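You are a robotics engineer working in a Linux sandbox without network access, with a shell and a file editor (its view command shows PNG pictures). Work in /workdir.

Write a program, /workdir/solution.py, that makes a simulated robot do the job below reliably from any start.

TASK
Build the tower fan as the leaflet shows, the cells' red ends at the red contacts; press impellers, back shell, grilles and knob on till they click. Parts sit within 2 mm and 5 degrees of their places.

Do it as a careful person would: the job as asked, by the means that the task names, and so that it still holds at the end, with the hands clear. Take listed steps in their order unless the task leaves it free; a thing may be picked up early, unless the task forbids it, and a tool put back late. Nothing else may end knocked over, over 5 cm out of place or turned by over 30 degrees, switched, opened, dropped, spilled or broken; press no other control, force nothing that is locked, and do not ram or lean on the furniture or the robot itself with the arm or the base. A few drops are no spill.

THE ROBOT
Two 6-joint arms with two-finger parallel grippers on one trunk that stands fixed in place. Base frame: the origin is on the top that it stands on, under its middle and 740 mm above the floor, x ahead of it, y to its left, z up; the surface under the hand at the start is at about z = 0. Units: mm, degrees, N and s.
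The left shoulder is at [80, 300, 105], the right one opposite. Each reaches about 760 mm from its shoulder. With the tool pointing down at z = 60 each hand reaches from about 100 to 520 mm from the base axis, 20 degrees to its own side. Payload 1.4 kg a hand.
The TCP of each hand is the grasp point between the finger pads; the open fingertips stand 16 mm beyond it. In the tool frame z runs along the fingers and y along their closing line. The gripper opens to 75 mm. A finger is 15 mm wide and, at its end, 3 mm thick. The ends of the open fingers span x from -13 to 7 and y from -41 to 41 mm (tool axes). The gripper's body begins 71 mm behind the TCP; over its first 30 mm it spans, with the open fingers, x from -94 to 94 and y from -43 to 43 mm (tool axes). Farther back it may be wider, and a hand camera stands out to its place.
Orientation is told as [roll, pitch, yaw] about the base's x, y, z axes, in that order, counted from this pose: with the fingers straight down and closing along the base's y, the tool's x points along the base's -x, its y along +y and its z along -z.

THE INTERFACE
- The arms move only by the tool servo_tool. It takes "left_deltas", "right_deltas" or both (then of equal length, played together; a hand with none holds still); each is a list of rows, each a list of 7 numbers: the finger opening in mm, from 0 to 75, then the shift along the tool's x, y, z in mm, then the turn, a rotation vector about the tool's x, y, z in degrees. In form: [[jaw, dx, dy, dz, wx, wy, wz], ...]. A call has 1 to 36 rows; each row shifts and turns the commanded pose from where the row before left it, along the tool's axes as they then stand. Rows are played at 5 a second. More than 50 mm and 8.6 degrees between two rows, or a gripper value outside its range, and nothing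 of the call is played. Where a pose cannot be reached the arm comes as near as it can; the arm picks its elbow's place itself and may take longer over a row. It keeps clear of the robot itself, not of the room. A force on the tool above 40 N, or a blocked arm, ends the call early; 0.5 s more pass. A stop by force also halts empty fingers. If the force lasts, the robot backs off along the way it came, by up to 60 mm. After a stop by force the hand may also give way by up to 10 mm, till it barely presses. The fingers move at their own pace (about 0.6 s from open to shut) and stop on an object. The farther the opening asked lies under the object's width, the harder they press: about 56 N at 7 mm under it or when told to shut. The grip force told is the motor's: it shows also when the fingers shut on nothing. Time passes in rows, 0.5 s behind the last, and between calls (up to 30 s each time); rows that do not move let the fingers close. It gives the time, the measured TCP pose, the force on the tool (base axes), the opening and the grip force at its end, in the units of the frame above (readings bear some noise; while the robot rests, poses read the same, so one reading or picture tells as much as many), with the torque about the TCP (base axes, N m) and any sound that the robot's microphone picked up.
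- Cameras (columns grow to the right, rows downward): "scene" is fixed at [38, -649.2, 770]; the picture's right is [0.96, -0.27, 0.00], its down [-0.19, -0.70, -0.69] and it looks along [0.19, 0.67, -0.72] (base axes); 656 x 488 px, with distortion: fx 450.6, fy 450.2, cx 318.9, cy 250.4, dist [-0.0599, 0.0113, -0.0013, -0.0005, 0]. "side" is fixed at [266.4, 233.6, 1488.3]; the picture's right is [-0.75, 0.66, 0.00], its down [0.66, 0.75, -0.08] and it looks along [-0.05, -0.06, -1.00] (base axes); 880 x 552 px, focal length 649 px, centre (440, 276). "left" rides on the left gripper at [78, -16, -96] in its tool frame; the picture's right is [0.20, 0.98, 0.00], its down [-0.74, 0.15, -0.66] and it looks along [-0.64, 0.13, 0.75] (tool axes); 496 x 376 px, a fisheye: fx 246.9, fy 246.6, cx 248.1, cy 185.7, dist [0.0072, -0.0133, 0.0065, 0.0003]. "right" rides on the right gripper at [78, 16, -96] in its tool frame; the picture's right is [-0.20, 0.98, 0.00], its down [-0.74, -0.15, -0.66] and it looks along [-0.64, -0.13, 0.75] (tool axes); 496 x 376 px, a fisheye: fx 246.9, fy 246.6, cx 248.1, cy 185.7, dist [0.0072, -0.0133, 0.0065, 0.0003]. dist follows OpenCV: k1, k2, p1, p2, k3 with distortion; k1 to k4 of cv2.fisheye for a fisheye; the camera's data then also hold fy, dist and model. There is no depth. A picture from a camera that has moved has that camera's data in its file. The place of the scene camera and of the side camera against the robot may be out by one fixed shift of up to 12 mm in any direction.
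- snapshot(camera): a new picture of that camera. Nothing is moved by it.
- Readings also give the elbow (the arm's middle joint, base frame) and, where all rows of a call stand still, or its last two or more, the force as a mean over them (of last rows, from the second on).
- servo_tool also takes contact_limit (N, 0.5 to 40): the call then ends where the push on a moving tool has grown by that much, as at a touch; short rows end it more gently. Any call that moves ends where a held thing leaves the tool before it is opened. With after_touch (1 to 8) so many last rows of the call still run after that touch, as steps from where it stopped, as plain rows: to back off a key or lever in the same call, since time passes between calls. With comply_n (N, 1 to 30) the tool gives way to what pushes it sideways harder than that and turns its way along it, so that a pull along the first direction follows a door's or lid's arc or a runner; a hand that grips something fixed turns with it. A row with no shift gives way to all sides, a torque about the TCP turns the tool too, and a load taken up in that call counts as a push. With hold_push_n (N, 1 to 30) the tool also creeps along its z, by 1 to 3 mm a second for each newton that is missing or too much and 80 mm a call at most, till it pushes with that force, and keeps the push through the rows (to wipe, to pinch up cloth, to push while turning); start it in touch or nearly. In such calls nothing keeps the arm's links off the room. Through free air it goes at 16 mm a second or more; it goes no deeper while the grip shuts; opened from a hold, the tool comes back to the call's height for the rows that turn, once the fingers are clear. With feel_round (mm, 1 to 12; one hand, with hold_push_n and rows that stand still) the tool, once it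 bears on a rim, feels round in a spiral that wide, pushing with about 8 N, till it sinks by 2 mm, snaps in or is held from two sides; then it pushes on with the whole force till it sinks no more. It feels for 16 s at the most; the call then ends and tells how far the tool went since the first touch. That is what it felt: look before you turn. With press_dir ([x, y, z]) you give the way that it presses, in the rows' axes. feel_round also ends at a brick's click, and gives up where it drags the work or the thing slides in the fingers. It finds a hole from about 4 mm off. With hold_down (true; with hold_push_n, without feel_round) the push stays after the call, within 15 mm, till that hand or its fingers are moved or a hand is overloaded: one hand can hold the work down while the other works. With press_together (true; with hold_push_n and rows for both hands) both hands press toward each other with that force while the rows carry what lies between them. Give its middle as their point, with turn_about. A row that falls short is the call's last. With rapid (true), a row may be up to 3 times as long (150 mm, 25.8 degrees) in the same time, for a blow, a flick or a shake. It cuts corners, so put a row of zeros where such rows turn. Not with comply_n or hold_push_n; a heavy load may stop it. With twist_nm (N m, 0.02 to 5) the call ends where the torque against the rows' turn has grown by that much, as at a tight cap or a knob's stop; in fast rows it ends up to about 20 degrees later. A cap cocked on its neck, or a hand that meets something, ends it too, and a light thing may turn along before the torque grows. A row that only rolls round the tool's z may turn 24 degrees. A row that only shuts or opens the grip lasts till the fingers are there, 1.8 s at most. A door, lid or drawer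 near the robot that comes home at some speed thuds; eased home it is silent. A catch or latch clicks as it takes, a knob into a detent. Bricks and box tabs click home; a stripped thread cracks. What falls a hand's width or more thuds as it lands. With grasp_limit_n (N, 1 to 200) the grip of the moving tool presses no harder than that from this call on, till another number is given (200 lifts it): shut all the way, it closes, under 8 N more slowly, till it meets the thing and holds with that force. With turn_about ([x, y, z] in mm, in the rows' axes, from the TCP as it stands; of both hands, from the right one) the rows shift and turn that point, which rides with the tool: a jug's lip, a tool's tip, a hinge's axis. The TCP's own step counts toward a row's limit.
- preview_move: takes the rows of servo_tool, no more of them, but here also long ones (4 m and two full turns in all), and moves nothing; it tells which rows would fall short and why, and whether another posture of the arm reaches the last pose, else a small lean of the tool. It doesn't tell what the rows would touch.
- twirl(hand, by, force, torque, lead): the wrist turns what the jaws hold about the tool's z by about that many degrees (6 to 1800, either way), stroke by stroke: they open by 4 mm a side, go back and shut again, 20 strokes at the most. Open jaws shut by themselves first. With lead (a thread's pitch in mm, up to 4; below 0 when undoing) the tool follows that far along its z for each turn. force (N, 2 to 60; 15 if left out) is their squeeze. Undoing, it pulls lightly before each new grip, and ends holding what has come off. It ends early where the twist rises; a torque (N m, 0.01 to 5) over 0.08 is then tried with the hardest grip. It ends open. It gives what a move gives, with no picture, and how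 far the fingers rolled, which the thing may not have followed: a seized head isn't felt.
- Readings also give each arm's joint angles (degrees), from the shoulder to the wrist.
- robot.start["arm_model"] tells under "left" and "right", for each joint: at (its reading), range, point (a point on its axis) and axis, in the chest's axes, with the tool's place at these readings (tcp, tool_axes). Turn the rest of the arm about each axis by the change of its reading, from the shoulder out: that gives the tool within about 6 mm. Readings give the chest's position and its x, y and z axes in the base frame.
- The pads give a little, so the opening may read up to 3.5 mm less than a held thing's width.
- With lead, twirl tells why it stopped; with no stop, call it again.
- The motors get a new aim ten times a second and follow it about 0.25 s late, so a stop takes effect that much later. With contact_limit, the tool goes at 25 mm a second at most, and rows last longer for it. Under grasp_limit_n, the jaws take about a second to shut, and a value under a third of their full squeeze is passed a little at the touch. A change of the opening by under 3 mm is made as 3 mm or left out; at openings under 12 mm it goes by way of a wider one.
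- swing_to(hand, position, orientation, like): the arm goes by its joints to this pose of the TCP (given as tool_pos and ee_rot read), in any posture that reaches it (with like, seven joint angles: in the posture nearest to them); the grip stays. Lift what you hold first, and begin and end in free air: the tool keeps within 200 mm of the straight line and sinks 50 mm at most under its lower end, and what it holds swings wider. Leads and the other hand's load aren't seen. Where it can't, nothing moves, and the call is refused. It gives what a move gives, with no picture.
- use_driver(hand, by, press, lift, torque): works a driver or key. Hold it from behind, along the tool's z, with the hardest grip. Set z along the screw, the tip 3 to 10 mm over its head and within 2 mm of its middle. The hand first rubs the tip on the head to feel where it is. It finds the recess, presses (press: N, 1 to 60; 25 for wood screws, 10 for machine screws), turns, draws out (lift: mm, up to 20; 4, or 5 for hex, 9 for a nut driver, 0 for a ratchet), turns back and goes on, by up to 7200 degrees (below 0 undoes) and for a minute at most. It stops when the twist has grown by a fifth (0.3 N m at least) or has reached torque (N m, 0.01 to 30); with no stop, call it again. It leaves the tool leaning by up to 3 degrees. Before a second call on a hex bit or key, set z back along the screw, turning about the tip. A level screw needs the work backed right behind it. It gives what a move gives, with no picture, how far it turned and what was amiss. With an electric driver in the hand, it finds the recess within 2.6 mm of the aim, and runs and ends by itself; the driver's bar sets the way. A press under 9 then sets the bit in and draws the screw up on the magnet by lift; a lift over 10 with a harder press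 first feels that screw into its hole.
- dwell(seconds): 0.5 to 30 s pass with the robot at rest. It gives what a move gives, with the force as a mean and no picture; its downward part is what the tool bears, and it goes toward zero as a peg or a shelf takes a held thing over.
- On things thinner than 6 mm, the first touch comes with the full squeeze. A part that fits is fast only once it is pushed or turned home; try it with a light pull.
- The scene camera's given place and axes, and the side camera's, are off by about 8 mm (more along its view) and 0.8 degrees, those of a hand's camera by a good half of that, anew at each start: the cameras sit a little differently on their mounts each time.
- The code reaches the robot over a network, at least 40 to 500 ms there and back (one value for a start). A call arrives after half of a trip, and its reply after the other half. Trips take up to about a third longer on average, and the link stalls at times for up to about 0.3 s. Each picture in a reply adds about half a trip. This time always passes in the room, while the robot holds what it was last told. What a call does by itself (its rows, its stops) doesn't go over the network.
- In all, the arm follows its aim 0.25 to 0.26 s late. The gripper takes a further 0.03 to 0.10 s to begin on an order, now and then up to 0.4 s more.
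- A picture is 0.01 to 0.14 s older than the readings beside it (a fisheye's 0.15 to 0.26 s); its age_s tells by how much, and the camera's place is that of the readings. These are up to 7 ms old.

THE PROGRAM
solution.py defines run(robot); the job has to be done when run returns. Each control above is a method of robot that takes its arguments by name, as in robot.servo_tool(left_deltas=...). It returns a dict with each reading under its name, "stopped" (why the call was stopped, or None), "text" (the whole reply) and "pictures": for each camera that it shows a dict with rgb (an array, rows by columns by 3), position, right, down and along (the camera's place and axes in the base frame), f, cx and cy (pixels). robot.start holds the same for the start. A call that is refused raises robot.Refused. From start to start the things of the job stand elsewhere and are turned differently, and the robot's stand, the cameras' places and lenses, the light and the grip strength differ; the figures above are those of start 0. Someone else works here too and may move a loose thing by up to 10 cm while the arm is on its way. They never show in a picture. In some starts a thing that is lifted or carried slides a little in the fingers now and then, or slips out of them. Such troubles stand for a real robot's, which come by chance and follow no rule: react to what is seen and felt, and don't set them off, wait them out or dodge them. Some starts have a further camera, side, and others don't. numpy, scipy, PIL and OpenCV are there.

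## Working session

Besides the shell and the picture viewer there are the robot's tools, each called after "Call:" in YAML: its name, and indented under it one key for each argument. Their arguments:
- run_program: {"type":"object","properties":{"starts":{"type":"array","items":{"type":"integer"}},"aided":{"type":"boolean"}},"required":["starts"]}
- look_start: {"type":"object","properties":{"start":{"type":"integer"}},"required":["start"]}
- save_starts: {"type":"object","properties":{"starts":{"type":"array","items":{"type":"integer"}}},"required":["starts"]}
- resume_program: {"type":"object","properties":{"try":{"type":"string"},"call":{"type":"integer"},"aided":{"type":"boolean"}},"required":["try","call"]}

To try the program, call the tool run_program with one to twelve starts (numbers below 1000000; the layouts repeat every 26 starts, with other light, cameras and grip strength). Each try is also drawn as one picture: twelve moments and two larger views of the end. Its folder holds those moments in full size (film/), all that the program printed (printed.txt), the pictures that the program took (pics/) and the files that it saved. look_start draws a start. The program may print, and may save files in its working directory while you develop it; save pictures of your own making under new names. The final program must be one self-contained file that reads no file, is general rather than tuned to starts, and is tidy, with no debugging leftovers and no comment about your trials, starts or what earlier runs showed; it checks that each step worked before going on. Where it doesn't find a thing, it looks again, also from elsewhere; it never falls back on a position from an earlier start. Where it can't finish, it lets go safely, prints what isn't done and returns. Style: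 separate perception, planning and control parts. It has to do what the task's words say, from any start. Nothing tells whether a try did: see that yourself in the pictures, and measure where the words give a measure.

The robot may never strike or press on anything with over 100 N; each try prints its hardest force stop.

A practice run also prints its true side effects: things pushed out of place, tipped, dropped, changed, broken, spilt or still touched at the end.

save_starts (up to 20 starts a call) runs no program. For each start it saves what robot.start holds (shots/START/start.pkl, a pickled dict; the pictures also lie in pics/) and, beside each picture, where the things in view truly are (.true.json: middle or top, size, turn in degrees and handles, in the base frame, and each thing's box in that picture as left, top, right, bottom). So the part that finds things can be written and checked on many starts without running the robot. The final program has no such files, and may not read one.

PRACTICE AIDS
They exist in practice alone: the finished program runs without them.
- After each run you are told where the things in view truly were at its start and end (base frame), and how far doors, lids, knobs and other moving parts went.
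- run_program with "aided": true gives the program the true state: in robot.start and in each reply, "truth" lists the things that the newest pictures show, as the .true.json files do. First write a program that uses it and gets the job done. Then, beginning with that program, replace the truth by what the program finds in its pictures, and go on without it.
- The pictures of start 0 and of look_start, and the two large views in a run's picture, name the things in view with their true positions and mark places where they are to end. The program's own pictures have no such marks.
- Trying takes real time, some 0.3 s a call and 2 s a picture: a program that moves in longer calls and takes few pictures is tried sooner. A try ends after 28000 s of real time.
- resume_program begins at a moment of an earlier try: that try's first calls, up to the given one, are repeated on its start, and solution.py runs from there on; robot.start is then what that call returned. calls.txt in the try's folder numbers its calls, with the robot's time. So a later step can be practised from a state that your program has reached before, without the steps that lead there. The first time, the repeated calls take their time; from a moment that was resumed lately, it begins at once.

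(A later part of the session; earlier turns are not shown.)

```bash
cd /workdir && cat src/a_head.py src/d_shapes.py src/h_world.py
```

```text
"""Builds the tower fan with two arms, by sight from the hand cameras.

Units are mm, degrees and N. Poses are 4x4 matrices. A small change of pose is a
"twist": a shift followed by a rotation vector.
"""
import contextlib
import functools
import itertools
import math
from dataclasses import dataclass, replace
from typing import Callable

import cv2
import numpy as np

RAD = math.pi / 180
SIDES = {'left': 1, 'right': -1}


class Impasse(Exception):
    """The job can't go on."""


class Trouble(Impasse):
    """A step that did not work."""


class Displaced(Trouble):
    """A thing is not where it was."""


# ======================================================================= geometry

def rot(vector):
    return cv2.Rodrigues(np.array(vector, float) * RAD)[0]


def rotvec(matrix):
    sine = np.array([matrix[2, 1] - matrix[1, 2], matrix[0, 2] - matrix[2, 0], matrix[1, 0] - matrix[0, 1]]) / 2
    if matrix[0, 0] + matrix[1, 1] + matrix[2, 2] < 2.99:
        return cv2.Rodrigues(np.ascontiguousarray(matrix[:3, :3]))[0].ravel() / RAD
    return sine / np.sinc(math.asin(norm(sine)) / math.pi) / RAD


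def pose(shift=(0, 0, 0), turn=(0, 0, 0)):
    out = np.eye(4)
    out[:3, :3] = rot(turn)
    out[:3, 3] = shift
    return out


def moved(frame, twist):
    return frame @ pose(twist[:3], twist[3:])


def twist_of(frame):
    return np.concatenate([frame[:3, 3], rotvec(frame)])


def inv(frame):
    out = np.eye(4)
    out[:3, :3] = frame[:3, :3].T
    out[:3, 3] = -frame[:3, 3] @ frame[:3, :3]
    return out


def apply(frame, points):
    return np.asarray(points, float) @ frame[:3, :3].T + frame[:3, 3]


def adjoint(frame):
    """Turns a twist given in the frame into one given in its parent."""
    x, y, z = frame[:3, 3] * RAD
    out = np.zeros((6, 6))
    out[:3, :3] = out[3:, 3:] = frame[:3, :3]
    out[:3, 3:] = np.array([[0, -z, y], [z, 0, -x], [-y, x, 0]]) @ frame[:3, :3]
    return out


def norm(vectors):
    return np.sqrt((np.asarray(vectors) ** 2).sum(-1))


def yaw_of(frame):
    return math.atan2(frame[1, 0], frame[0, 0]) / RAD


def tilt_of(frame):
    return math.acos(min(1.0, max(-1.0, frame[2, 2]))) / RAD


def flat(x, y, z=0.0, yaw=0.0):
    return pose((x, y, z), (0, 0, yaw))


def wrap(angle, period=360.0):
    return (angle + period / 2) % period - period / 2


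# ================================================== perception: shapes of the parts
#
# A part's frame lies in the middle of its underside, with z up. The front shell's lies in its top face, with x
# toward the round end. Each outline function takes the camera's place in that frame and a spacing of the points.
# A tube (inner radius, outer radius, low, high) is an upright solid that may hide edges.

SHELL_TOP = 25.0                                        # height of the front shell's top face above the table
SHELL_END, SHELL_HALF, SHELL_WALL = 153.55, 30.15, 2.75
WELLS, WELL_RADIUS, BAY_END = (-0.5, 61.5, 123.5), 25.55, -31.0
BOARD_X = -131.5
COLLAR_FOOT, BACK_TOP, COLLAR_TOP = 33.0, 37.4, 42.2
CELL_RADIUS = 9.0
YELLOW, LIME, LEAF, NAVY = (0.5, 0.5, -1), (0, 1, -0.4), (-1, 1, 0), (-0.7, 0, 0.7)
PALE, MINT, CRIMSON = (0, 0.3, 0.7), (-0.4, 0.7, 0.5), (0.7, -0.7, 0)

MOTOR_TUBES = [(19.2, 25.1, 0, 27.5), (19.2, 21.3, 27.5, 31.6), (-1, 12, 0, 24)]
COLLAR_TUBES = [(23.1, 26.5, BACK_TOP, COLLAR_TOP)]
BOARD_TUBES = [(-1, 9, 1, 14), (-1, 4.5, 14, 51)]


def ring(radius, z, spacing, tint, x=0.0, y=0.0):
    """A level circle, with the tint inside it or, for a radius below 0, outside."""
    return arc((x, y, z), abs(radius), spacing, tint, 0, math.copysign(360, radius))


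def bearing(point):
    return math.atan2(point[1], point[0]) / RAD


def flanks(eye, radius, low, high, spacing, tint, foot=True):
    """The two sides of an upright cylinder, and the near part of its foot."""
    away = math.hypot(eye[0], eye[1])
    if away < radius * 1.15:
        return np.zeros((0, 9))
    heading, half = bearing(eye), math.acos(radius / away) / RAD
    first, last = (radius * rot((0, 0, heading + turn))[:2, 0] for turn in (-half, half))
    rows = [polyline([(*first, high), (*first, low)], spacing * 1.5, tint),
            polyline([(*last, low), (*last, high)], spacing * 1.5, tint)]
    if foot:
        rows.append(arc((0, 0, low), radius, spacing, tint, heading - half, heading + half))
    return np.vstack(rows)


def placed(frame, outline):
    return np.hstack([apply(frame, outline[:, :3]), outline[:, 3:6] @ frame[:3, :3].T, outline[:, 6:]])


def in_sight(outline, eye, tubes, frame=np.eye(4)):
    """The outline without the points that tubes, which stand in the frame, hide from the eye."""
    points = apply(inv(frame), outline[:, :3])
    ray = apply(inv(frame), eye) - points
    nearest = -(points[:, :2] * ray[:, :2]).sum(1) / ((ray[:, :2] ** 2).sum(1) + 1e-9)
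    hidden = np.zeros(len(points), bool)
    for inner, outer, low, high in tubes:
        first, last = np.sort(np.clip((np.array([[low], [high]]) - points[:, 2]) / (ray[:, 2] + 1e-9), 0, 1), 0)
        *ends, least = (norm(points[:, :2] + part[:, None] * ray[:, :2])
                        for part in (first, last, np.clip(nearest, first, last)))
        hidden |= (last > first + 1e-3) & (least < outer - 0.4) & (np.maximum(*ends) > inner + 0.4)
    return outline[~hidden]


def silhouette(eye, patches, spacing, tint):
    """The outer edge, as the eye sees it, of a small body that is made of flat patches."""
    ahead = patches.mean((0, 1)) - eye
    scale, right = 5 * norm(ahead), np.cross(ahead, (0.01, 0, 1))
    axes = np.array([right, np.cross(ahead, right), ahead])
    axes /= norm(axes)[:, None]
    seen = (patches - eye) @ axes.T
    depth = np.zeros((260, 260), np.float32)
    for corners, far in zip(np.rint((seen[..., :2] / seen[..., 2:] * scale + 130) * 16), seen[..., 2].mean(1)):
        cv2.fillConvexPoly(depth, corners.astype(np.int32), float(far), shift=4)
    edge = max(cv2.findContours((depth > 0).astype(np.uint8), cv2.RETR_EXTERNAL, cv2.CHAIN_APPROX_NONE)[0], key=len)
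    edge, before, after = (np.roll(edge[:, 0], shift, 0)[::max(1, round(3 * spacing))] for shift in (0, 4, -4))
    smooth = ((before - edge) * (after - edge)).sum(1) < -0.8 * norm(before - edge) * norm(after - edge)
    points = np.hstack([(edge - 130) / scale, np.ones((len(edge), 1))]) * depth[edge[:, 1], edge[:, 0], None]
    along = (after - before) / (norm(after - before)[:, None] + 1e-9)
    return edge_rows(points @ axes + eye, along @ axes[:2], tint)[smooth]


def shell_rim(z, spacing, tint):
    end, half = -SHELL_END, SHELL_HALF
    return np.vstack([polyline([(WELLS[2], half, z), (end + 3, half, z)], spacing, tint),
                      polyline([(end, half - 3, z), (end, 3 - half, z)], spacing, tint),
                      polyline([(end + 3, -half, z), (WELLS[2], -half, z)], spacing, tint),
                      arc((WELLS[2], 0, z), half, spacing, tint, -90, 90)])


def front_outline(eye, spacing, wells=WELLS):
    end, half = SHELL_WALL - SHELL_END, SHELL_HALF - SHELL_WALL
    bay = polyline([(BAY_END, -half, 0), (end, -half, 0), (end, half, 0), (BAY_END, half, 0), (BAY_END, -half, 0)],
                   spacing * 1.5, BLUE)
    rings = [ring(-WELL_RADIUS, 0, spacing, BLUE, x) for x in wells]
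    return np.vstack([shell_rim(0, spacing * 1.5, BLUE), bay] + rings)


def back_outline(eye, spacing, collars=WELLS):
    foot = shell_rim(0, spacing * 1.5, NAVY)
    facing = ((eye - foot[:, :3]) * foot[:, [4, 3, 5]] * (1, -1, 0)).sum(1) > 0.1 * norm(eye - foot[:, :3])
    outline = np.vstack([shell_rim(BACK_TOP, spacing * 1.5, BLUE), foot[facing],
                         ring(-4.8, BACK_TOP, spacing / 2, BLUE, BOARD_X)]
                        + [ring(-23.1, COLLAR_TOP, spacing, BLUE, x) for x in collars])
    for x in WELLS:
        outline = in_sight(outline, eye, COLLAR_TUBES, flat(x, 0))
    return outline


def motor_outline(eye, spacing):
    shoulder = [arc((0, 0, 27.5), 25.1, spacing, PALE, bearing(eye) + turn, bearing(eye) + turn + 65)
                for turn in (75, -140)]
    outline = np.vstack([ring(-19.2, 31.6, spacing, PALE), flanks(eye, 25.1, 0, 27.5, spacing, PALE)] + shoulder)
    return in_sight(outline, eye, MOTOR_TUBES)


def duct_outline(eye, spacing):
    skirt = arc((0, 0, 2.95), 25.9, spacing * 1.5, MINT, bearing(eye) - 90, bearing(eye) + 90)
    return np.vstack([ring(-16.87, 25.2, spacing, MINT), ring(22.26, 25.2, spacing, MINT), skirt])


def grille_outline(eye, spacing):
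    return np.vstack([ring(29.23, 11.2, spacing, PALE), ring(-26.2, 11.2, spacing * 1.5, PALE),
                      flanks(eye, 29.23, 0, 11.2, spacing * 1.5, PALE)])


def knob_outline(eye, spacing):
    return np.vstack([ring(11.07, 13.75, spacing / 1.5, PALE), flanks(eye, 11.07, 0, 13.75, spacing / 1.5, PALE)])


def impeller_patches():
    """A conical hub with a dome, and seven helical blades."""
    def surface(radius, angle, z):
        grid = np.stack(np.broadcast_arrays(radius * np.cos(angle * RAD), radius * np.sin(angle * RAD), z), -1)
        return np.stack([grid[:-1, :-1], grid[:-1, 1:], grid[1:, 1:], grid[1:, :-1]], 2).reshape(-1, 4, 3)

    hub = np.array([[14.45, 0], [8.7, 11.35], [7.5, 13.05], [4.35, 14.3], [0, 14.75]])
    rise = np.linspace(0, 1, 4)
    radius = 7.7 + np.array([[0], [0.5], [1]]) * (11.1 - 2.35 * rise)
    blades = [surface(radius, 360 / 7 * blade + 54.5 * (rise - 0.5) + face / radius / RAD, 12.9 * rise - 0.4)
              for blade in range(7) for face in (-0.83, 0.83)]
    return np.vstack([surface(hub[:, :1], np.arange(0, 361, 22.5), hub[:, 1:])] + blades)


IMPELLER_PATCHES = impeller_patches()


def impeller_outline(eye, spacing):
    return silhouette(eye, IMPELLER_PATCHES, spacing, YELLOW)


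CELL_AXIS = pose((0, 0, CELL_RADIUS), (0, -90, 0))      # its z points to the red end, which lies toward -x


def cell_outline(eye, spacing):
    eye = apply(inv(CELL_AXIS), eye)

    def hoop(z, far_side, way, tint):
        middle = bearing(eye) + 180 * far_side
        return arc((0, 0, z), CELL_RADIUS, spacing / 1.5, tint, middle - 65 * way, middle + 65 * way)

    ends = [hoop(z, eye[2] / z > 1, 1 if eye[2] > z else -1, tint) for z, tint in ((-32.1, LIME), (32.0, CRIMSON))]
    return placed(CELL_AXIS, np.vstack([flanks(eye, CELL_RADIUS, -30.5, 23.3, spacing, LIME, False),
                                        hoop(24.6, False, 1, CRIMSON)] + ends))


def board_outline(eye, spacing):
    edge = polyline([(-15, -23, 0.9), (15, -23, 0.9), (15, 23, 0.9), (-15, 23, 0.9), (-15, -23, 0.9)], spacing, LEAF)
    holes = [ring(-2.3, 0.9, spacing / 1.5, LEAF, 0, y) for y in (-17, 17)]
    return in_sight(np.vstack([edge] + holes), eye, BOARD_TUBES)


@dataclass(frozen=True, eq=False)
class Kind:
    name: str
    outline: Callable
    colour: str
    period: float                                       # a turn by this angle leaves it the same; 0 if it is round
    bodies: list                                        # upright cylinders (x, y, radius, height) that fill it


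def in_line(half_length, radius, height):
    return [(x, 0, radius, height) for x in np.linspace(radius - half_length, half_length - radius, 9)]


MOTOR = Kind('motor', motor_outline, 'pale', 0, [(0, 0, 25, 31.6)])
IMPELLER = Kind('impeller', impeller_outline, 'yellow', 360 / 7, [(0, 0, 18.7, 14.7)])
DUCT = Kind('duct', duct_outline, 'pale', 0, [(0, 0, 26, 3), (0, 0, 23.5, 25.5)])
CELL = Kind('cell', cell_outline, 'lime', 360, in_line(32.5, CELL_RADIUS, 18))
BOARD = Kind('board', board_outline, 'leaf', 180, [(0, -10, 17, 3), (0, 10, 17, 3), (0, 0, 8, 14), (0, 0, 3.5, 51)])
BACK = Kind('back shell', back_outline, 'blue', 360, in_line(SHELL_END + 3, 31.5, COLLAR_TOP))
GRILLE = Kind('grille', grille_outline, 'pale', 0, [(0, 0, 29.3, 11.8)])
KNOB = Kind('knob', knob_outline, 'pale', 0, [(0, 0, 11.2, 15)])
KIT = {MOTOR: 3, IMPELLER: 3, DUCT: 3, CELL: 2, BOARD: 1, BACK: 1, GRILLE: 3, KNOB: 1}


# ===================================================== perception: the model of the room

MAP_CELL = 8.0
MAP = np.stack(np.broadcast_arrays(np.arange(-300, 900, MAP_CELL)[:, None], np.arange(-960, 960, MAP_CELL), 0.0), -1)
LEAFLET_HALF, LEAFLET_TOP, LEAFLET_LEAN = 214, 270, 31  # it faces the robot and leans away from it
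WALL_GAP = 14.0                                         # between the table's edge and a wall

# A post (x, y, radius, top) is an upright cylinder on the table. These are the feet of the mast and the arms.
FIXTURES = np.array([(0, 0, 56, 57), (0, 0, 34, 116)]
                    + [(ARM_BASE[0], side * ARM_BASE[1] + y, 45, 59) for side in (-1, 1) for y in range(-72, 73, 24)])


@dataclass(eq=False)
class Part:
    """A part, with its pose on the table or, once it is built in, in the front shell's frame."""
    kind: Kind
    pose: np.ndarray
    merit: float = 1.0


def bodies_at(posts, frame):
    """Posts moved to a level frame."""
    return [(*apply(frame, (x, y, 0))[:2], radius, top + frame[2, 3]) for x, y, radius, top in posts]


def overlap(first, second):
    a, b = (np.array(bodies_at(part.kind.bodies, part.pose)) for part in (first, second))
    return (a[:, None, 2] + b[:, 2] - norm(a[:, None, :2] - b[:, :2])).max()


def map_index(points):
    at = np.clip(np.rint((np.asarray(points)[..., :2] - MAP[0, 0, :2]) / MAP_CELL), 0, np.array(MAP.shape[:2]) - 1)
    return at[..., 0].astype(int), at[..., 1].astype(int)


def distance_from(mask):
    return MAP_CELL * cv2.distanceTransform((~mask).astype(np.uint8), cv2.DIST_L2, 5)


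def corner_distance(first, second):
    """The distance from a body, given those from two of its faces; below 0 inside."""
    return np.hypot(np.maximum(first, 0), np.maximum(second, 0)) + np.minimum(np.maximum(first, second), 0)


def in_view(picture, camera, places):
    """How well, from 0 to 1, a camera at a pose shows each of the places."""
    points = apply(inv(camera), places)
    return np.clip((370 - norm(points)) / 120, 0, 1) * (picture.lookup(picture.hidden, picture.project(points)) == 0)


class World:
    """What is known of the table and the things on it."""

    def __init__(self):
        self.shell = None
        self.loose, self.built = [], []
        self.views = []
        self.table = self.edges = self.leaflet = self.clutter = None
        self.doubt = np.ones(MAP.shape[:2])             # how well a part may lie unseen at each place
        self.mishaps = []                               # (rig, tool's pose, weight) where a step did not work

    def draw_map(self):
        """Maps the bare table and its edges, the leaflet, and slate-grey low things such as the cells' cradle."""
        table, pale, slate, seen = sums = np.zeros((4, *MAP.shape[:2]))
        for view in self.views:
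            masks = [from_above(view, colour, MAP) for colour in ('table', 'pale', 'slate')]
            nearness = np.minimum(1, 300 / norm(MAP - view.camera[:3, 3])) ** 3
            sums += nearness * [*(mask for mask, _ in masks), masks[0][1]]
        self.table = table > 0.5 * pale + 0.05
        plain = table > 0.45 * seen + 0.02
        xs, ys = MAP[plain.sum(1) > 30, 0, 0], MAP[0, plain.sum(0) > 30, 1]
        self.edges = np.array([[xs[0], ys[0]], [xs[-1], ys[-1]]])
        ahead, aside, _ = grid((0, 0), LEAFLET_HALF + 40, MAP_CELL, 0).transpose(2, 0, 1)
        inside, near = (ahead >= 0) & (abs(aside) < LEAFLET_HALF), abs(ahead + 1) < 32
        score = spread_over((table - pale) / (seen + 0.02), near * (1.0 - 2 * inside))
        score[MAP[..., 0] > self.edges[1, 0] - 60] = 0
        self.leaflet = MAP[np.unravel_index(score.argmax(), score.shape)][:2] - (MAP_CELL / 2, 0)
        low = (slate > 0.6 * seen) & (self.inside(MAP) > 15) & (MAP[..., 0] > ARM_BASE[0] + 50)
        low &= (abs(apply(inv(self.shell), MAP)) > (SHELL_END + 30, 45, 99)).any(2)
        low = cv2.morphologyEx(low.astype(np.uint8), cv2.MORPH_OPEN, np.ones((3, 3), np.uint8)) > 0
        self.clutter = [(x, y, 0.7 * MAP_CELL, CRADLE_HEIGHT + 3) for x, y, _ in MAP[low]]

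    def from_leaflet(self, points):
        x, y, z = np.moveaxis(points, -1, 0)
        front = (self.leaflet[0] - x) * math.cos(LEAFLET_LEAN * RAD) + z * math.sin(LEAFLET_LEAN * RAD)
        return corner_distance(front, abs(y - self.leaflet[1]) - LEAFLET_HALF)

    def headroom(self, points):
        """How far each point is from the leaflet, and from walls at the table's far edge and sides."""
        to_walls = np.minimum((self.edges[1] - points[:, :2]).min(1), points[:, 1] - self.edges[0, 1]) + WALL_GAP
        return np.minimum(to_walls, corner_distance(self.from_leaflet(points), points[:, 2] - LEAFLET_TOP))

    def inside(self, places):
        """How far each place is from the table's edges and the leaflet; below 0 beyond them."""
        to_edges = np.minimum(places[..., :2] - self.edges[0], self.edges[1] - places[..., :2]).min(-1)
        return np.minimum(to_edges, self.from_leaflet(places))

    def start_over(self):
        """Forgets the loose parts, and finds the back shell anew."""
        self.loose, self.doubt = [], np.ones(MAP.shape[:2])
        self.seek_back_shell(self.views)

    def seek_back_shell(self, views):
        back = find_shell(views, back_outline, 0, self.shell)
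        if back is not None and not any(part.kind is BACK for part in self.built):
            self.loose = [part for part in self.loose if part.kind is not BACK] + [Part(BACK, back, 9)]

    def take_stock(self, view):
        """Takes in the small parts that a view shows, and forgets those in whose place it shows bare table."""
        for part in list(self.loose):
            spots = apply(part.pose, [(x + radius * 0.6 * math.cos(angle), y + radius * 0.6 * math.sin(angle), top / 2)
                                      for x, y, radius, top in part.kind.bodies for angle in range(6)])
            bare = from_above(view, 'table', spots)[0].mean()
            if bare > 0.9 and in_view(view.picture, view.camera, spots).min() > 0.9:
                self.lose(part, part.pose)
        self.doubt *= 1 - 0.8 * in_view(view.picture, view.camera, MAP)
        for found in detect(view, KIT):
            self.note(*found)
        self.weed_out()

    def lose(self, part, frame):
        """Takes in that a part is somewhere round a frame, or farther off."""
        self.loose = [other for other in self.loose if other is not part]
        self.doubt += 0.1 + 3 * (norm(MAP - frame[:3, 3]) < 140)

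    def note(self, kind, seen, merit):
        """Takes in that a part was seen at a pose, and gives the part."""
        for part in self.loose:
            if part.kind is kind and norm((part.pose - seen)[:2, 3]) < 17:
                if merit > part.merit / 2:
                    turns = round(wrap(yaw_of(part.pose) - yaw_of(seen)) / (kind.period or 360))
                    part.pose = levelled(seen @ flat(0, 0, 0, turns * kind.period), lying_height(kind, seen))
                part.merit += merit
                return part
        self.loose.append(Part(kind, levelled(seen, lying_height(kind, seen)), merit))
        return self.loose[-1]

    def weed_out(self):
        """Forgets parts that lie off the table, or where another one or the front shell is."""
        kept = [Part(BACK, self.shell)]
        for part in sorted(self.loose, key=lambda part: -part.merit * (0.3 if part.kind is KNOB else 1)):
            if self.inside(part.pose[:3, 3]) > -5 and all(overlap(part, other) < 12 for other in kept):
                kept.append(part)
        self.loose = kept[1:]

    def of_kind(self, kind):
        return [part for part in self.loose if part.kind is kind]

    def lacks(self, kind):
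        """Whether fewer parts of a kind are well known than the fan needs."""
        return sum(part.kind is kind and part.merit > 0.45 for part in self.loose + self.built) < KIT[kind]

    def blame(self, rig, tool):
        """How like a pose of an arm's tool is to those where a step did not work."""
        return sum(weight * math.exp(-norm(twist_of(inv(tool) @ other) / (25, 25, 25, 14, 14, 30)) ** 2)
                   for blamed, other, weight in self.mishaps if blamed is rig)

    def posts(self, without=None):
        """All low things on the table."""
        rows = self.clutter + bodies_at(in_line(SHELL_END + 3, 32, 0) + in_line(SHELL_END + 26, 38, -15), self.shell)
        for part in self.built:
            rows += bodies_at(part.kind.bodies, self.shell @ part.pose)
        for part in self.loose:
            rows += bodies_at(part.kind.bodies, part.pose) if part is not without else []
        return np.array(rows)


def lying_height(kind, seen):
    return CRADLE_HEIGHT if kind is CELL and seen[2, 3] > CRADLE_HEIGHT / 2 else 0.0


def sight_part(view, part, doubt):
    """A fit of a loose part near its known pose, or None if it isn't plainly seen there."""
    middle = apply(inv(view.camera), part.pose[:3, 3])
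    if part.kind is not BACK and view.picture.lookup(view.picture.hidden, view.picture.project(middle)):
        return None
    fit = sight(view, part.kind, part.pose, doubt, (0, -17, 17) if part.kind is IMPELLER else (0,))
    enough = 0.72 if part.kind.colour in ('pale', 'blue') else 0.57
    return fit if fit.support > enough and fit.shown > (0.25 if part.kind is BACK else 0.6) else None


def in_cradle(view, cell):
    """Whether the cradle shows right beside a cell at a pose."""
    strips = ([(x, side * y, -6) for x in range(-12, 13, 3) for y in range(13, 22)] for side in (-1, 1))
    return any(from_above(view, 'slate', apply(cell, strip))[0].mean() > 0.55 for strip in strips)


def locate(view, part, doubt):
    """The level pose of a loose part as a close view shows it, or None."""
    eye = view.camera[:3, 3]
    for z in (CRADLE_HEIGHT, 0) if part.kind is CELL else (0,):
        fit = sight_part(view, Part(part.kind, levelled(part.pose, z)), doubt)
        if fit:
            seen = view.camera @ fit.seen_at
            there = flat(*eye + (seen[:3, 3] - eye) * (z - eye[2]) / (seen[2, 3] - eye[2]), yaw_of(seen))
            if z == 0 or in_cradle(view, there):
                spread = (3, 3, 0.5 if part.kind is CELL else 1, 0.4, 0.4, 3)
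                fit = fit_outline(view.picture, part.kind.outline, inv(view.camera) @ there, spread, (4, 3, 2, 2))
                seen = view.camera @ fit.seen_at
                return levelled(seen, seen[2, 3])
    return None


def calibrate_on_parts(world, rigs, sightings):
    """Refines the rigs, the shell's pose and the parts' poses together; sightings are those of the shell."""
    marks = [part for part in world.loose if part.kind is not CELL]
    sightings = sightings + [(view, part, fit) for view in world.views for part in marks
                             if norm(part.pose[:3, 3] - view.camera[:3, 3]) < 340
                             for fit in [sight_part(view, part, 8)] if fit]
    places = {'shell': world.shell, **{part: part.pose for part in marks}}
    calibrate(rigs, places, sightings, 5)
    world.shell = places['shell']
    for part in marks:
        part.pose = places[part]


def built_outline(part, outline_of, eye, spacing):
    """A built-in part's outline in the front shell's frame."""
    return placed(part.pose, outline_of(apply(inv(part.pose), eye), spacing))


def unhidden(rows, eye, built):
    """An outline in the front shell's frame, without what the shell and the parts in it hide."""
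    closed = any(part.kind is BACK for part in built)
    rows = rows[rows[:, 2] > -4]
    for part in built:
        for x, y, radius, top in part.kind.bodies if not closed or part.kind is GRILLE else []:
            rows = in_sight(rows, eye, [(-1, radius - 0.3, 0.5, top - 0.8)], part.pose @ flat(x, y))
    return rows


def assembly_outline(built, floor):
    """The outline function of the front shell with the parts that are built into it, from the height floor up."""
    def free_of(kind):
        return [x for x in WELLS if not any(p.kind is kind and abs(p.pose[0, 3] - x) < 20 for p in built)]

    def outline(eye, spacing):
        back = [part for part in built if part.kind is BACK]
        if back:
            shown = [part for part in built if part.kind is GRILLE]
            rows = [built_outline(back[0], functools.partial(back_outline, collars=free_of(GRILLE)), eye, spacing)]
        else:
            shown = [part for part in built if part.kind in (DUCT, BOARD)
                     or part.kind is MOTOR and any(abs(part.pose[0, 3] - x) < 20 for x in free_of(DUCT))]
            rows = [front_outline(eye, spacing, free_of(MOTOR))]
        rows = np.vstack(rows + [built_outline(part, part.kind.outline, eye, spacing) for part in shown])
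        return unhidden(rows[rows[:, 2] > floor], eye, built)

    return outline


def fit_assembly(view, shell, built, hidden, covered):
    """A fit of the assembly near its known pose. If the back shell covers it, only the ducts' tops count."""
    return fit_outline(view.picture, assembly_outline(built, COLLAR_FOOT if covered else -4), inv(view.camera) @ shell,
                       (2, 2, 1, 0.4, 0.4, 0.25 if covered else 0.5), (8, 6, 4, 3, 2, 2), hidden)


def sits(view, shell, part, built):
    """Whether a view shows a part at its pose in the shell, beside the others that are built in."""
    others = [other for other in built if part.kind is not BACK and norm((other.pose - part.pose)[:2, 3]) > 10]

    def outline(eye, spacing):
        eye = apply(part.pose, eye)
        return placed(inv(part.pose), unhidden(built_outline(part, part.kind.outline, eye, spacing), eye, others))

    expected = inv(view.camera) @ shell @ part.pose
    fit = fit_outline(view.picture, outline, expected, (1, 1, 2, 1, 1, 5), (7, 5, 4, 3, 2, 2))
    off = inv(expected) @ fit.seen_at
    return fit.support > 0.4 and norm(off[:2, 3]) < 2.3 and abs(off[2, 3]) < 3 and tilt_of(off) < 4


def fit_held(picture, kind, mount, gripped):
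    """A fit of a held part near its pose as it was gripped or, if that is clearly better, slid or tilted."""
    def fit(held, reach, spread):
        expected = inv(mount) @ held
        start = expected if kind is BACK else seek(picture, kind.outline, expected, reach, picture.hidden)[1]
        return fit_outline(picture, kind.outline, expected, spread, (6, 5, 4, 3, 2, 2, 2), start=start)

    close = fit(gripped, 8, (2.5, 2.5, 1.2, 0.7, 0.7, 6))
    if close.support > 0.88:
        return close
    wide = max((fit(pose((0, 0, slide), (0, tilt, 0)) @ gripped @ flat(0, 0, 0, yaw), 14, (4, 4, 2.5, 2.5, 2.5, 8))
                for slide in (0, 5) for tilt in (0, -7, 7) for yaw in ((0, -17, 17) if kind is IMPELLER else (0,))),
               key=lambda fit: fit.support)
    return wide if wide.support > close.support + 0.12 else close


def hiding(picture, kind, seen_at):
    """What the hand and a held part cover in a picture. The back shell leaves a view through its collars."""
    def covered(rings, margin):
        mask = np.zeros_like(picture.hidden)
        picture.cover(mask, apply(seen_at, np.vstack(rings)[:, :3]), margin)
        return mask

    rims = [ring(radius, z, 4, ANY, x, y) for x, y, radius, top in kind.bodies for z in (0, top)]
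    hidden = np.max([covered(rims[first:first + 4], 3) for first in range(0, max(1, len(rims) - 2), 2)], 0)
    for x in WELLS if kind is BACK else []:
        hidden &= 1 - np.min([covered([ring(22, z, 2, ANY, x)], 0) for z in (COLLAR_TOP, COLLAR_FOOT)], 0)
    return hidden | picture.hidden
```

```bash
cd /workdir && cat src/l_grasp.py src/m_arm.py
```

```text
# ======================================================= planning: grasps and seats

@dataclass(frozen=True)
class Handling:
    """How a kind of part is held and built in."""
    height: float                                       # of the fingertips over the part's underside
    width: float                                        # that the gripper reads when it holds the part
    across: tuple                                       # the hand's yaws against the part; none if any will do
    seat: float                                         # height of its underside in the front shell's frame
    clear: float                                        # this far over its seat it is clear of everything
    entries: tuple                                      # at these heights over it close fits begin
    slack: float                                        # how far off it may be aimed there
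    release: float                                      # the fingers have room to open by this much in the shell
    clicks: bool
    mouth: float = 0.0                                  # height of those fits over its underside


HANDLING = {
    MOTOR: Handling(20, 48.7, (), -15.1, 19.5, (15.1,), 0.8, 11, False),
    IMPELLER: Handling(5, 33.0, (), 16.4, 12, (7,), 0.8, 11, True),
    DUCT: Handling(10.5, 47.0, (), 11.3, 24, (5.5,), 0.8, 11, False),
    CELL: Handling(5.5, 16.4, (0, 180), -4.1, 17, (12.5,), 0.6, 5.5, False),
    BOARD: Handling(7.5, 12.8, (0, 90, 180, 270), -3.0, 16.7, (7.2,), 0.5, 6, False),
    BACK: Handling(17, 59.6, (0, 180), 0.8, 54, (13, 5), 0.6, 11, True, COLLAR_FOOT),
    GRILLE: Handling(4.3, 56.6, (), 40, 15, (3,), 0.8, 11, True),
    KNOB: Handling(5, 20.5, (), 40, 14, (9,), 0.6, 11, True),
}
SEATS = {MOTOR: [(x, 0) for x in WELLS], IMPELLER: [(x, 0) for x in WELLS], DUCT: [(x, 0) for x in WELLS],
         CELL: [(-73.5, -15.5), (-73.5, 15.5)], BOARD: [(BOARD_X, 0)], BACK: [(0, 0)],
         GRILLE: [(x, 0) for x in WELLS], KNOB: [(BOARD_X, 0)]}
FINGERTIP = np.array([-1.5, 0, 15.2])
HOVER = 55.0                                            # the hand looks at a part from this far over its grasp
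APPROACH = 20.0                                         # and comes straight down to it from this far
SEAT_LEANS, TABLE_LEANS = (0, 8, 16), range(-32, 41, 8)
CELL_LENGTH = 63.0                                      # as the gripper reads it
EASY = 4.0                                              # a grasp of less ease is worth a detour


@dataclass(frozen=True)
class Grasp:
    """A way for an arm to hold a kind of part."""
    rig: Rig
    kind: Kind
    yaw: float                                          # of the hand against the part
    lean: float                                         # of the fingers, about their closing line
    roll: float = 0.0                                   # of the hand round a cell's axis
    shift: tuple = (0, 0)                               # of the hand from the part's middle
    ease: float = 0.0

    @property
    def rolled(self):
        return CELL_AXIS @ flat(0, 0, 0, self.roll) @ inv(CELL_AXIS)

    @property
    def width(self):
        return CELL_LENGTH if self.kind is CELL and self.yaw % 180 else HANDLING[self.kind].width

    @property
    def opening(self):
        return min(75.0, self.width + 20 - 0.5 * abs(self.roll))

    def tool(self, frame):
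        """The tool's pose on a part that lies at a level frame."""
        height = HANDLING[self.kind].height + 4 * abs(math.sin(self.lean * RAD)) + 0.05 * abs(self.roll)
        tips = frame @ self.rolled @ flat(0, 0, height, self.yaw) @ flat(*self.shift)
        return tips @ DOWN @ pose(turn=(0, -self.lean, 0)) @ pose(-FINGERTIP)

    def placing(self, held, frame):
        """The tool's pose that brings a part to a frame; held is the part's true pose in the tool's frame."""
        turn = yaw_of(inv(frame @ self.rolled) @ self.tool(frame) @ held)
        if HANDLING[self.kind].across:
            turn = self.kind.period * round(turn / self.kind.period)
        return frame @ self.rolled @ flat(0, 0, 0, turn) @ inv(held)

    def off_middle(self):
        """The grasp shifted in each way that the fingers allow."""
        aside = 3 if self.opening - self.width > 15 else 0
        return [replace(self, shift=(x, y)) for x in (-5, 5) for y in {-aside, aside}]


@dataclass(frozen=True)
class Plan:
    """To take a part and bring it to a frame: its seat or, on the way there, a place on the table."""
    ease: float
    part: Part
    take: Grasp
    put: Grasp
    frame: np.ndarray
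    seated: bool


def grasp_frame(kind, frame):
    """The frame that the grasps of a part on the table are counted in."""
    return frame if HANDLING[kind].across else flat(*frame[:3, 3])


def rated(space, grasp, tool, rise, hover, hand):
    """The grasp with its ease, for a tool that comes from hover mm over a pose, the last rise mm straight down.

    It counts less if it is like one that did not work.
    """
    rig = grasp.rig
    postures = [reach(rig, tool), reach(rig, raised(tool, rise))]
    if any(angles is None for angles in postures):
        return None
    margin, room = min(12, *(joint_margin(angles - rig.offset) for angles in postures)), 15
    for angles in postures + [stance(rig, raised(tool, hover))]:
        room = -99 if angles is None else min(room, space.room(angles, hand))
        if room < -12:
            return None
    ease = min(room, 4 * room) + 0.5 * margin - 0.02 * abs(postures[0][5]) - 20 * space.world.blame(rig, tool)
    oddness = 0.3 * max(grasp.lean, -1.5 * grasp.lean) + 0.4 * (abs(grasp.roll) + norm(grasp.shift))
    return replace(grasp, ease=ease - oddness - 5 * (grasp.width == CELL_LENGTH))


def all_grasps(rig, kind, leans):
    return [Grasp(rig, kind, yaw, lean) for yaw in HANDLING[kind].across or range(0, 360, 15) for lean in leans]


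def rated_on_table(space, grasp, frame):
    return rated(space, grasp, grasp.tool(frame), APPROACH, HOVER, hand_balls(grasp.rig.side, grasp.opening))


def table_grasps(world, rigs, part, frame, leans, off_middle=False):
    """The ways to take a part from a frame on the table, or to put it there.

    A cell on the bare table may also be held with the hand rolled round it, or by its ends.
    """
    found = []
    for rig in (rig for rig in rigs if norm(frame[:2, 3] - foot_of(rig)) < 720):
        space, grasps = Space(world, rig, part), all_grasps(rig, part.kind, leans)
        if part.kind is CELL and frame[2, 3] == 0:
            grasps += ([replace(grasp, roll=roll) for grasp in grasps for roll in (-20, -10, 10, 20)]
                       + [replace(grasp, yaw=grasp.yaw + 90) for grasp in grasps])
        if off_middle and frame[2, 3] == 0:
            grasps += [shifted for grasp in grasps if not grasp.roll for shifted in grasp.off_middle()]
        found += [rated_on_table(space, grasp, frame) for grasp in grasps]
    return list(filter(None, found))


def seat_grasps(world, rigs, kind, seat):
    """The ways to hold a part while it is built in. The fingers have most room at the shell's sides."""
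    found, rise = [], HANDLING[kind].clear + 4
    for rig in rigs:
        space = Space(world, rig)
        for grasp in all_grasps(rig, kind, SEAT_LEANS):
            off_line = abs(wrap(grasp.yaw, 180))
            if off_line <= (30 if kind is GRILLE else 90):
                grasp = rated(space, grasp, grasp.tool(world.shell @ seat), rise, rise + 8, hand_balls(rig.side, None))
                found += [replace(grasp, ease=grasp.ease - 0.06 * off_line)] if grasp else []
    return found


def free_seats(world, kind):
    seats = [flat(x, y, HANDLING[kind].seat) for x, y in SEATS[kind]]
    return [seat for seat in seats
            if not any(part.kind is kind and norm((part.pose - seat)[:2, 3]) < 10 for part in world.built)]


def best_of(plans):
    return max(filter(None, plans), key=lambda plan: plan.ease, default=None)


def jointly(*eases):
    return 0.8 * min(eases) + 0.2 * max(eases)


def pair_up(part, takes, puts, frame, seated):
    """The best plan from a way to take a part and a way to put it that hold it alike, or None."""
    period = part.kind.period if HANDLING[part.kind].across else 15
    return best_of(Plan(jointly(take.ease, put.ease), part, take, put, frame, seated) for take in takes for put in puts
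                   if take.rig is put.rig and take.lean == put.lean and wrap(take.yaw - put.yaw, period) == 0)


def free_places(world, part):
    """Level frames on the bare table where a part would have room."""
    posts, bare = np.vstack([world.posts(part), FIXTURES]), distance_from(~world.table)
    frames = []
    for yaw in range(0, round(part.kind.period), 15) if HANDLING[part.kind].across else [0]:
        spots = MAP[::2, ::2][(bare[::2, ::2] > 24) & (abs(MAP[::2, ::2] - (300, 0, 0)) < (185, 480, 1)).all(2)]
        bodies = np.array(bodies_at(part.kind.bodies, flat(0, 0, 0, yaw)))
        middles = spots[:, None, :2] + bodies[:, :2]
        gaps = (norm(middles[:, :, None] - posts[:, :2]) - posts[:, 2]).min(2) - bodies[:, 2]
        edges = bare[map_index(middles)] - bodies[:, 2]
        rooms = np.minimum(gaps.min(1), edges.min(1) + 12)
        frames += [(min(room, 35), flat(*spot, yaw)) for spot, room in zip(spots, rooms) if room > 16]
    return frames


def plan_detour(world, rigs, part, seat, puts):
    """A plan to put a part down at a place from where an arm can build it in, or None."""
    def best_few(grasps):
        top = max((grasp.ease for grasp in grasps), default=0)
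        return [grasp for grasp in grasps if grasp.ease > top - 8]

    def promise(place):
        room, frame = place
        first, second = (min(norm(frame[:2, 3] - foot_of(rig)) for rig in arms) for arms in (takers, builders))
        return room - 0.25 * max(0, first - 400) - 0.25 * max(0, second - 350) - 0.2 * max(0, 200 - min(first, second))

    takes = best_few(table_grasps(world, rigs, part, grasp_frame(part.kind, part.pose), TABLE_LEANS, True))
    puts = best_few(puts)
    if not takes or not puts:
        return None
    takers, builders = ({grasp.rig for grasp in grasps} for grasps in (takes, puts))
    tried, plans = [], []
    for _, frame in sorted(free_places(world, part), key=promise, reverse=True):
        if any(norm(frame[:2, 3] - other[:2, 3]) + abs(wrap(yaw_of(frame) - yaw_of(other))) < 40 for other in tried):
            continue
        tried.append(frame)
        there = table_grasps(world, rigs, part, frame, {grasp.lean for grasp in takes + puts})
        first, second = pair_up(part, takes, there, frame, False), pair_up(part, there, puts, seat, True)
        if first and second:
            plans.append(replace(first, ease=min(first.ease, second.ease) - 5))
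        if len(plans) >= 5 or len(tried) >= 150:
            break
    return best_of(plans)


def plan_next(world, rigs, kind):
    """A plan that brings a loose part of a kind nearer to a free seat, or None.

    The parts are shared out among the seats so that as few as can be need a detour.
    """
    parts, seats = world.of_kind(kind), free_seats(world, kind)
    takes = [table_grasps(world, rigs, part, grasp_frame(kind, part.pose), SEAT_LEANS) for part in parts]
    puts = [seat_grasps(world, rigs, kind, seat) for seat in seats]
    direct = {(p, s): pair_up(parts[p], takes[p], puts[s], seats[s], True)
              for p in range(len(parts)) for s in range(len(seats))}
    easy = {pair: plan for pair, plan in direct.items() if plan and plan.ease > EASY}
    shares = [[easy[p, s] for s, p in enumerate(order) if (p, s) in easy]
              for order in itertools.permutations(range(max(len(parts), len(seats))), len(seats))]
    share = max(shares, key=lambda plans: sum(10 + plan.ease for plan in plans))
    if share:
        return share[0]
    return best_of([*direct.values()] + [plan_detour(world, rigs, part, seats[0], puts[0]) for part in parts])


# ================================================================ control: one arm

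STIFFNESS = np.array([80, 80, 80, 10, 10, 10]) * RAD    # N m for a degree
SHOULDER_ALONE = np.eye(6)[1]


class Arm:
    """Moves one arm by its joints, allowing for their offsets, play and friction."""

    def __init__(self, robot, hand):
        self.robot, self.hand, self.side = robot, hand, SIDES[hand]
        self.reply = robot.start
        self.aim = read_tool(robot.start, hand)
        self.q = read_joints(robot.start, hand)
        self.rig = Rig(self.side, self.q)
        self.way = np.zeros(6)
        self.bias, self.drag = np.array([0, -0.1, -0.12, -0.05, 0, 0]), np.array([0.36, 0.78, 0.93, 0.74, 0.7, 0.6])
        self.jaw = 75.0
        self.load = None
        self.clicked = False

    @property
    def angles(self):
        return self.rig.angles(self.q, self.way)

    @property
    def tool(self):
        return self.rig.tool(self.angles)

    @property
    def width(self):
        return self.reply[self.hand + '_grip_width']

    def friction(self, q):
        """How far each joint trails its aim. The shoulder does so the more, the farther it leans out."""
        return self.drag + SHOULDER_ALONE * 0.82 * max(-0.3, math.sin(q[1] * RAD))

    def snapshot(self):
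        picture = Picture(self.robot.snapshot(camera=self.hand)['pictures'][self.hand], self.width)
        return View(picture, self.rig, self.q, self.way)

    def look(self):
        view = self.snapshot()
        hide_hand(view.picture, self.rig.mount)
        return view

    def row(self, before, tool):
        return [self.jaw] + twist_of(inv(before) @ tool).round(5).tolist()

    def rows_to(self, aims):
        """A row for each aim, which are joint readings, and more rows where one would be too long."""
        rows, tool, last = [], self.aim, inverse(self.side, self.aim)
        for aim in aims:
            step = twist_of(inv(tool) @ forward(self.side, aim))
            count = 1 + int(max(norm(step[:3]) / 45, norm(step[3:]) / 8))
            for part in range(1, count + 1):
                before, tool = tool, forward(self.side, last + (aim - last) * part / count)
                rows.append(self.row(before, tool))
            last = aim
        return rows

    def send(self, aims, jaw=None):
        self.jaw = self.jaw if jaw is None else float(np.clip(jaw, 0, 75))
        rows = self.rows_to(aims)
        for first in range(0, len(rows), 36):
            self.reply = self.robot.servo_tool(**{self.hand + '_deltas': rows[first:first + 36]})
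            self.clicked |= any(sound in str(self.reply.get('heard')) for sound in ('snap', 'click'))
            cause = self.reply['stopped'] or next((key for key in self.reply if 'out of reach' in key), None)
            if cause:
                self.aim = read_tool(self.reply, self.hand)
                self.aim_here()
                raise Trouble(f'the {self.hand} arm was stopped: {cause}')
        self.aim = forward(self.side, aims[-1])
        self.take_readings(aims)

    def aim_here(self):
        """The arm's aim isn't told, and drifts from the sum of its rows. A swing to where it stands settles it."""
        here, hand = self.reply, self.hand
        with contextlib.suppress(self.robot.Refused):
            self.reply = self.robot.swing_to(hand=hand, position=list(here[hand + '_tool_pos']),
                                             orientation=list(here[hand + '_ee_rot']),
                                             like=list(here[hand + '_joint angles']))
            self.aim = read_tool(here, hand)
        self.take_readings([])

    def take_readings(self, aims):
        """Reads the joints, and works out from the aims on the way which way each of them last turned."""
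        q, turns, before = read_joints(self.reply, self.hand), [], self.q
        for aim in aims:
            band = self.friction(aim) + 0.3
            turns.append(np.clip(before, aim - self.bias - band, aim - self.bias + band) - before)
            before = before + turns[-1]
        for turn in turns + [np.where(abs(before - self.q) > 0.3, 0, q - before)]:
            self.way = np.clip(self.way + np.where(abs(turn) > 0.06, turn, 0) / 0.15, -1, 1)
        self.q = q

    def aims_for(self, path):
        """Aims that lead the links through the angles of a path. Joints that need not turn are left at rest."""
        aims, last, way, lead = [], self.angles, self.way, np.zeros(6)
        for angles in path:
            turns = abs(angles - last) > 0.12
            way = np.where(turns, np.sign(angles - last), way)
            last, lead = np.where(turns, angles, last), np.where(turns, way * self.friction(angles), lead)
            aims.append(np.where(lead != 0, angles - self.rig.offset + self.rig.play * way + lead, self.q) + self.bias)
        return aims

    def reaches(self, path):
        """Whether the robot would let the arm go all along a path of link angles."""
        aims = self.aims_for(path)[::-math.ceil(len(path) / 36)][::-1]
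        tools = [self.aim] + [forward(self.side, aim) for aim in aims]
        rows = [self.row(before, tool) for before, tool in itertools.pairwise(tools)]
        return not any('fall short' in key for key in self.robot.preview_move(**{self.hand + '_deltas': rows}))

    def follow(self, path, jaw=None, rest=1, free=True, force=0.0):
        """Moves along a path of link angles, and bears down with a force. In free air it learns from where it ends."""
        start, aims = self.angles, [aim + self.bearing_down(force) for aim in self.aims_for(path)]
        self.send(aims + aims[-1:] * rest, jaw)
        if free and rest:
            run = path[-1] - (path[-3] if len(path) > 2 else start)
            miss = (abs(run) > 0.5) * np.clip(path[-1] - self.angles, -0.5, 0.5)
            self.bias = np.clip(self.bias + 0.12 * miss, -0.6, 0.6)
            self.drag = np.clip(self.drag + 0.05 * miss * np.sign(run), 0.2, 1.3)

    def go_straight(self, tool, step=12, free=True, force=0.0):
        path = straight(self.rig, self.tool, tool, step)
        if len(path) > 2 and not self.reaches(path):
            raise Trouble(f'the robot is in the way of its {self.hand} arm')
        self.follow(path, free=free, force=force)

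    def rise(self, height):
        self.go_straight(raised(self.tool, height), 8, False)

    def relax(self):
        self.send([self.q + self.bias])

    def grip(self, jaw):
        self.relax()
        self.send([inverse(self.side, self.aim)], jaw)

    def grips(self, width):
        """Shuts the fingers, and tells whether they hold a thing of a width. If not, opens them again."""
        opening = self.jaw
        self.grip(0)
        holding = abs(self.width - width) < 3.5
        if not holding:
            self.grip(opening)
        return holding

    def lower(self, tool, slack):
        """Comes straight down to a pose, and tries again till its height is right within slack."""
        allowance = np.zeros(3)
        for _ in range(7):
            self.go_straight(pose(allowance) @ tool, 5, False)
            miss = (self.tool - tool)[:3, 3]
            if abs(miss[2]) < slack and norm(miss[:2]) < 3.5:
                return
            if miss[2] > 0 and self.reply[self.hand + '_ft_force'][2] > 9:
                raise Trouble(f'the {self.hand} hand has come down on something')
            allowance = np.clip(allowance - 0.35 * miss, -3, 3)
            self.go_straight(raised(tool, 9), 5)
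        raise Trouble(f'the {self.hand} hand does not get down to its place')

    def sinking(self):
        """The joints' turns that lower the tool by a millimetre."""
        return np.linalg.solve(jacobian(self.side, self.angles, self.tool[:3, 3]), [0, 0, -1, 0, 0, 0])

    def settle(self, tool):
        """Comes closely to a pose near by. Each joint backs off first, since it can't make a very small step."""
        goal = reach(self.rig, tool, 1.0)
        if goal is None:
            raise Trouble(f'the {self.hand} arm does not reach its place')
        back = 4 * self.sinking()
        back = np.where(abs(back) > 0.1, np.sign(back), np.where(self.way < 0, -1, 1)) * np.maximum(abs(back), 0.9)
        for _ in range(5):
            miss = twist_of(inv(tool) @ self.tool)
            if norm(miss[:2]) < 2.2 and abs(miss[2]) < 2 and norm(miss[3:]) < 1:
                return
            self.follow([goal - back] * 2 + [goal - back / 2, goal])

    def dipped(self, held, depth):
        """The links' angles when the shoulder alone has lowered a frame that is held in the tool by a depth."""
        slope = jacobian(self.side, self.angles, (self.tool @ held)[:3, 3])[2, 1]
        return self.angles - SHOULDER_ALONE * depth / slope

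    def poised(self, held, tool, height):
        """The pose near by from which the shoulder alone lowers a held frame by a height to a pose of the tool."""
        return self.rig.tool(self.dipped(held, -height)) @ inv(self.tool) @ tool

    def miss(self, held, frame, span):
        """By how much a held frame would miss another if the shoulder lowered it: x, y, and the turn at span mm."""
        at = self.rig.tool(self.dipped(held, (self.tool @ held - frame)[2, 3])) @ held
        return np.array([*(frame - at)[:2, 3], wrap(yaw_of(frame) - yaw_of(at)) * RAD * span])

    def trim(self, held, frame, span, slack):
        """Turns the wrist, in several tries, till a held frame would miss another by less than slack."""
        allowance, resting = np.zeros(6), (self.q + self.bias)[:3]
        for _ in range(10):
            miss = self.miss(held, frame, span)
            miss[2] *= abs(miss[2]) > 0.7 * slack
            slope = jacobian(self.side, self.angles, (self.tool @ held)[:3, 3])[[0, 1, 5], 3:]
            slope[2] *= RAD * max(span, 1)
            turn = np.linalg.solve(slope, miss)
            turn = np.append(np.zeros(3), turn * (abs(turn) * norm(slope.T) > 0.7 * slack))
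            if not slack < norm(miss) < 9 or not turn.any():
                return
            goal = self.angles + turn
            first, last = self.aims_for([goal - np.sign(turn) * np.where(abs(turn) < 0.5, 0.9, 0.2), goal])
            first[:3] = last[:3] = resting
            self.send([first] * 2 + [last + allowance * (turn != 0)] * 2)
            allowance += 0.25 * (turn != 0) * (goal - self.angles)

    def bearing_down(self, force):
        """How far beyond the joints their aims must lie for the hand, or what it holds, to press down with a force."""
        at = (self.tool @ self.load.held if self.load else self.tool)[:3, 3]
        return -force * jacobian(self.side, self.angles, at)[2] / RAD / 1000 / STIFFNESS

    def press(self, force):
        lead = np.sign(self.sinking()) * (abs(self.sinking()) > 0.02) * self.friction(self.q) / 2
        self.send([self.q + self.bias + lead + self.bearing_down(force)] * 3)
```

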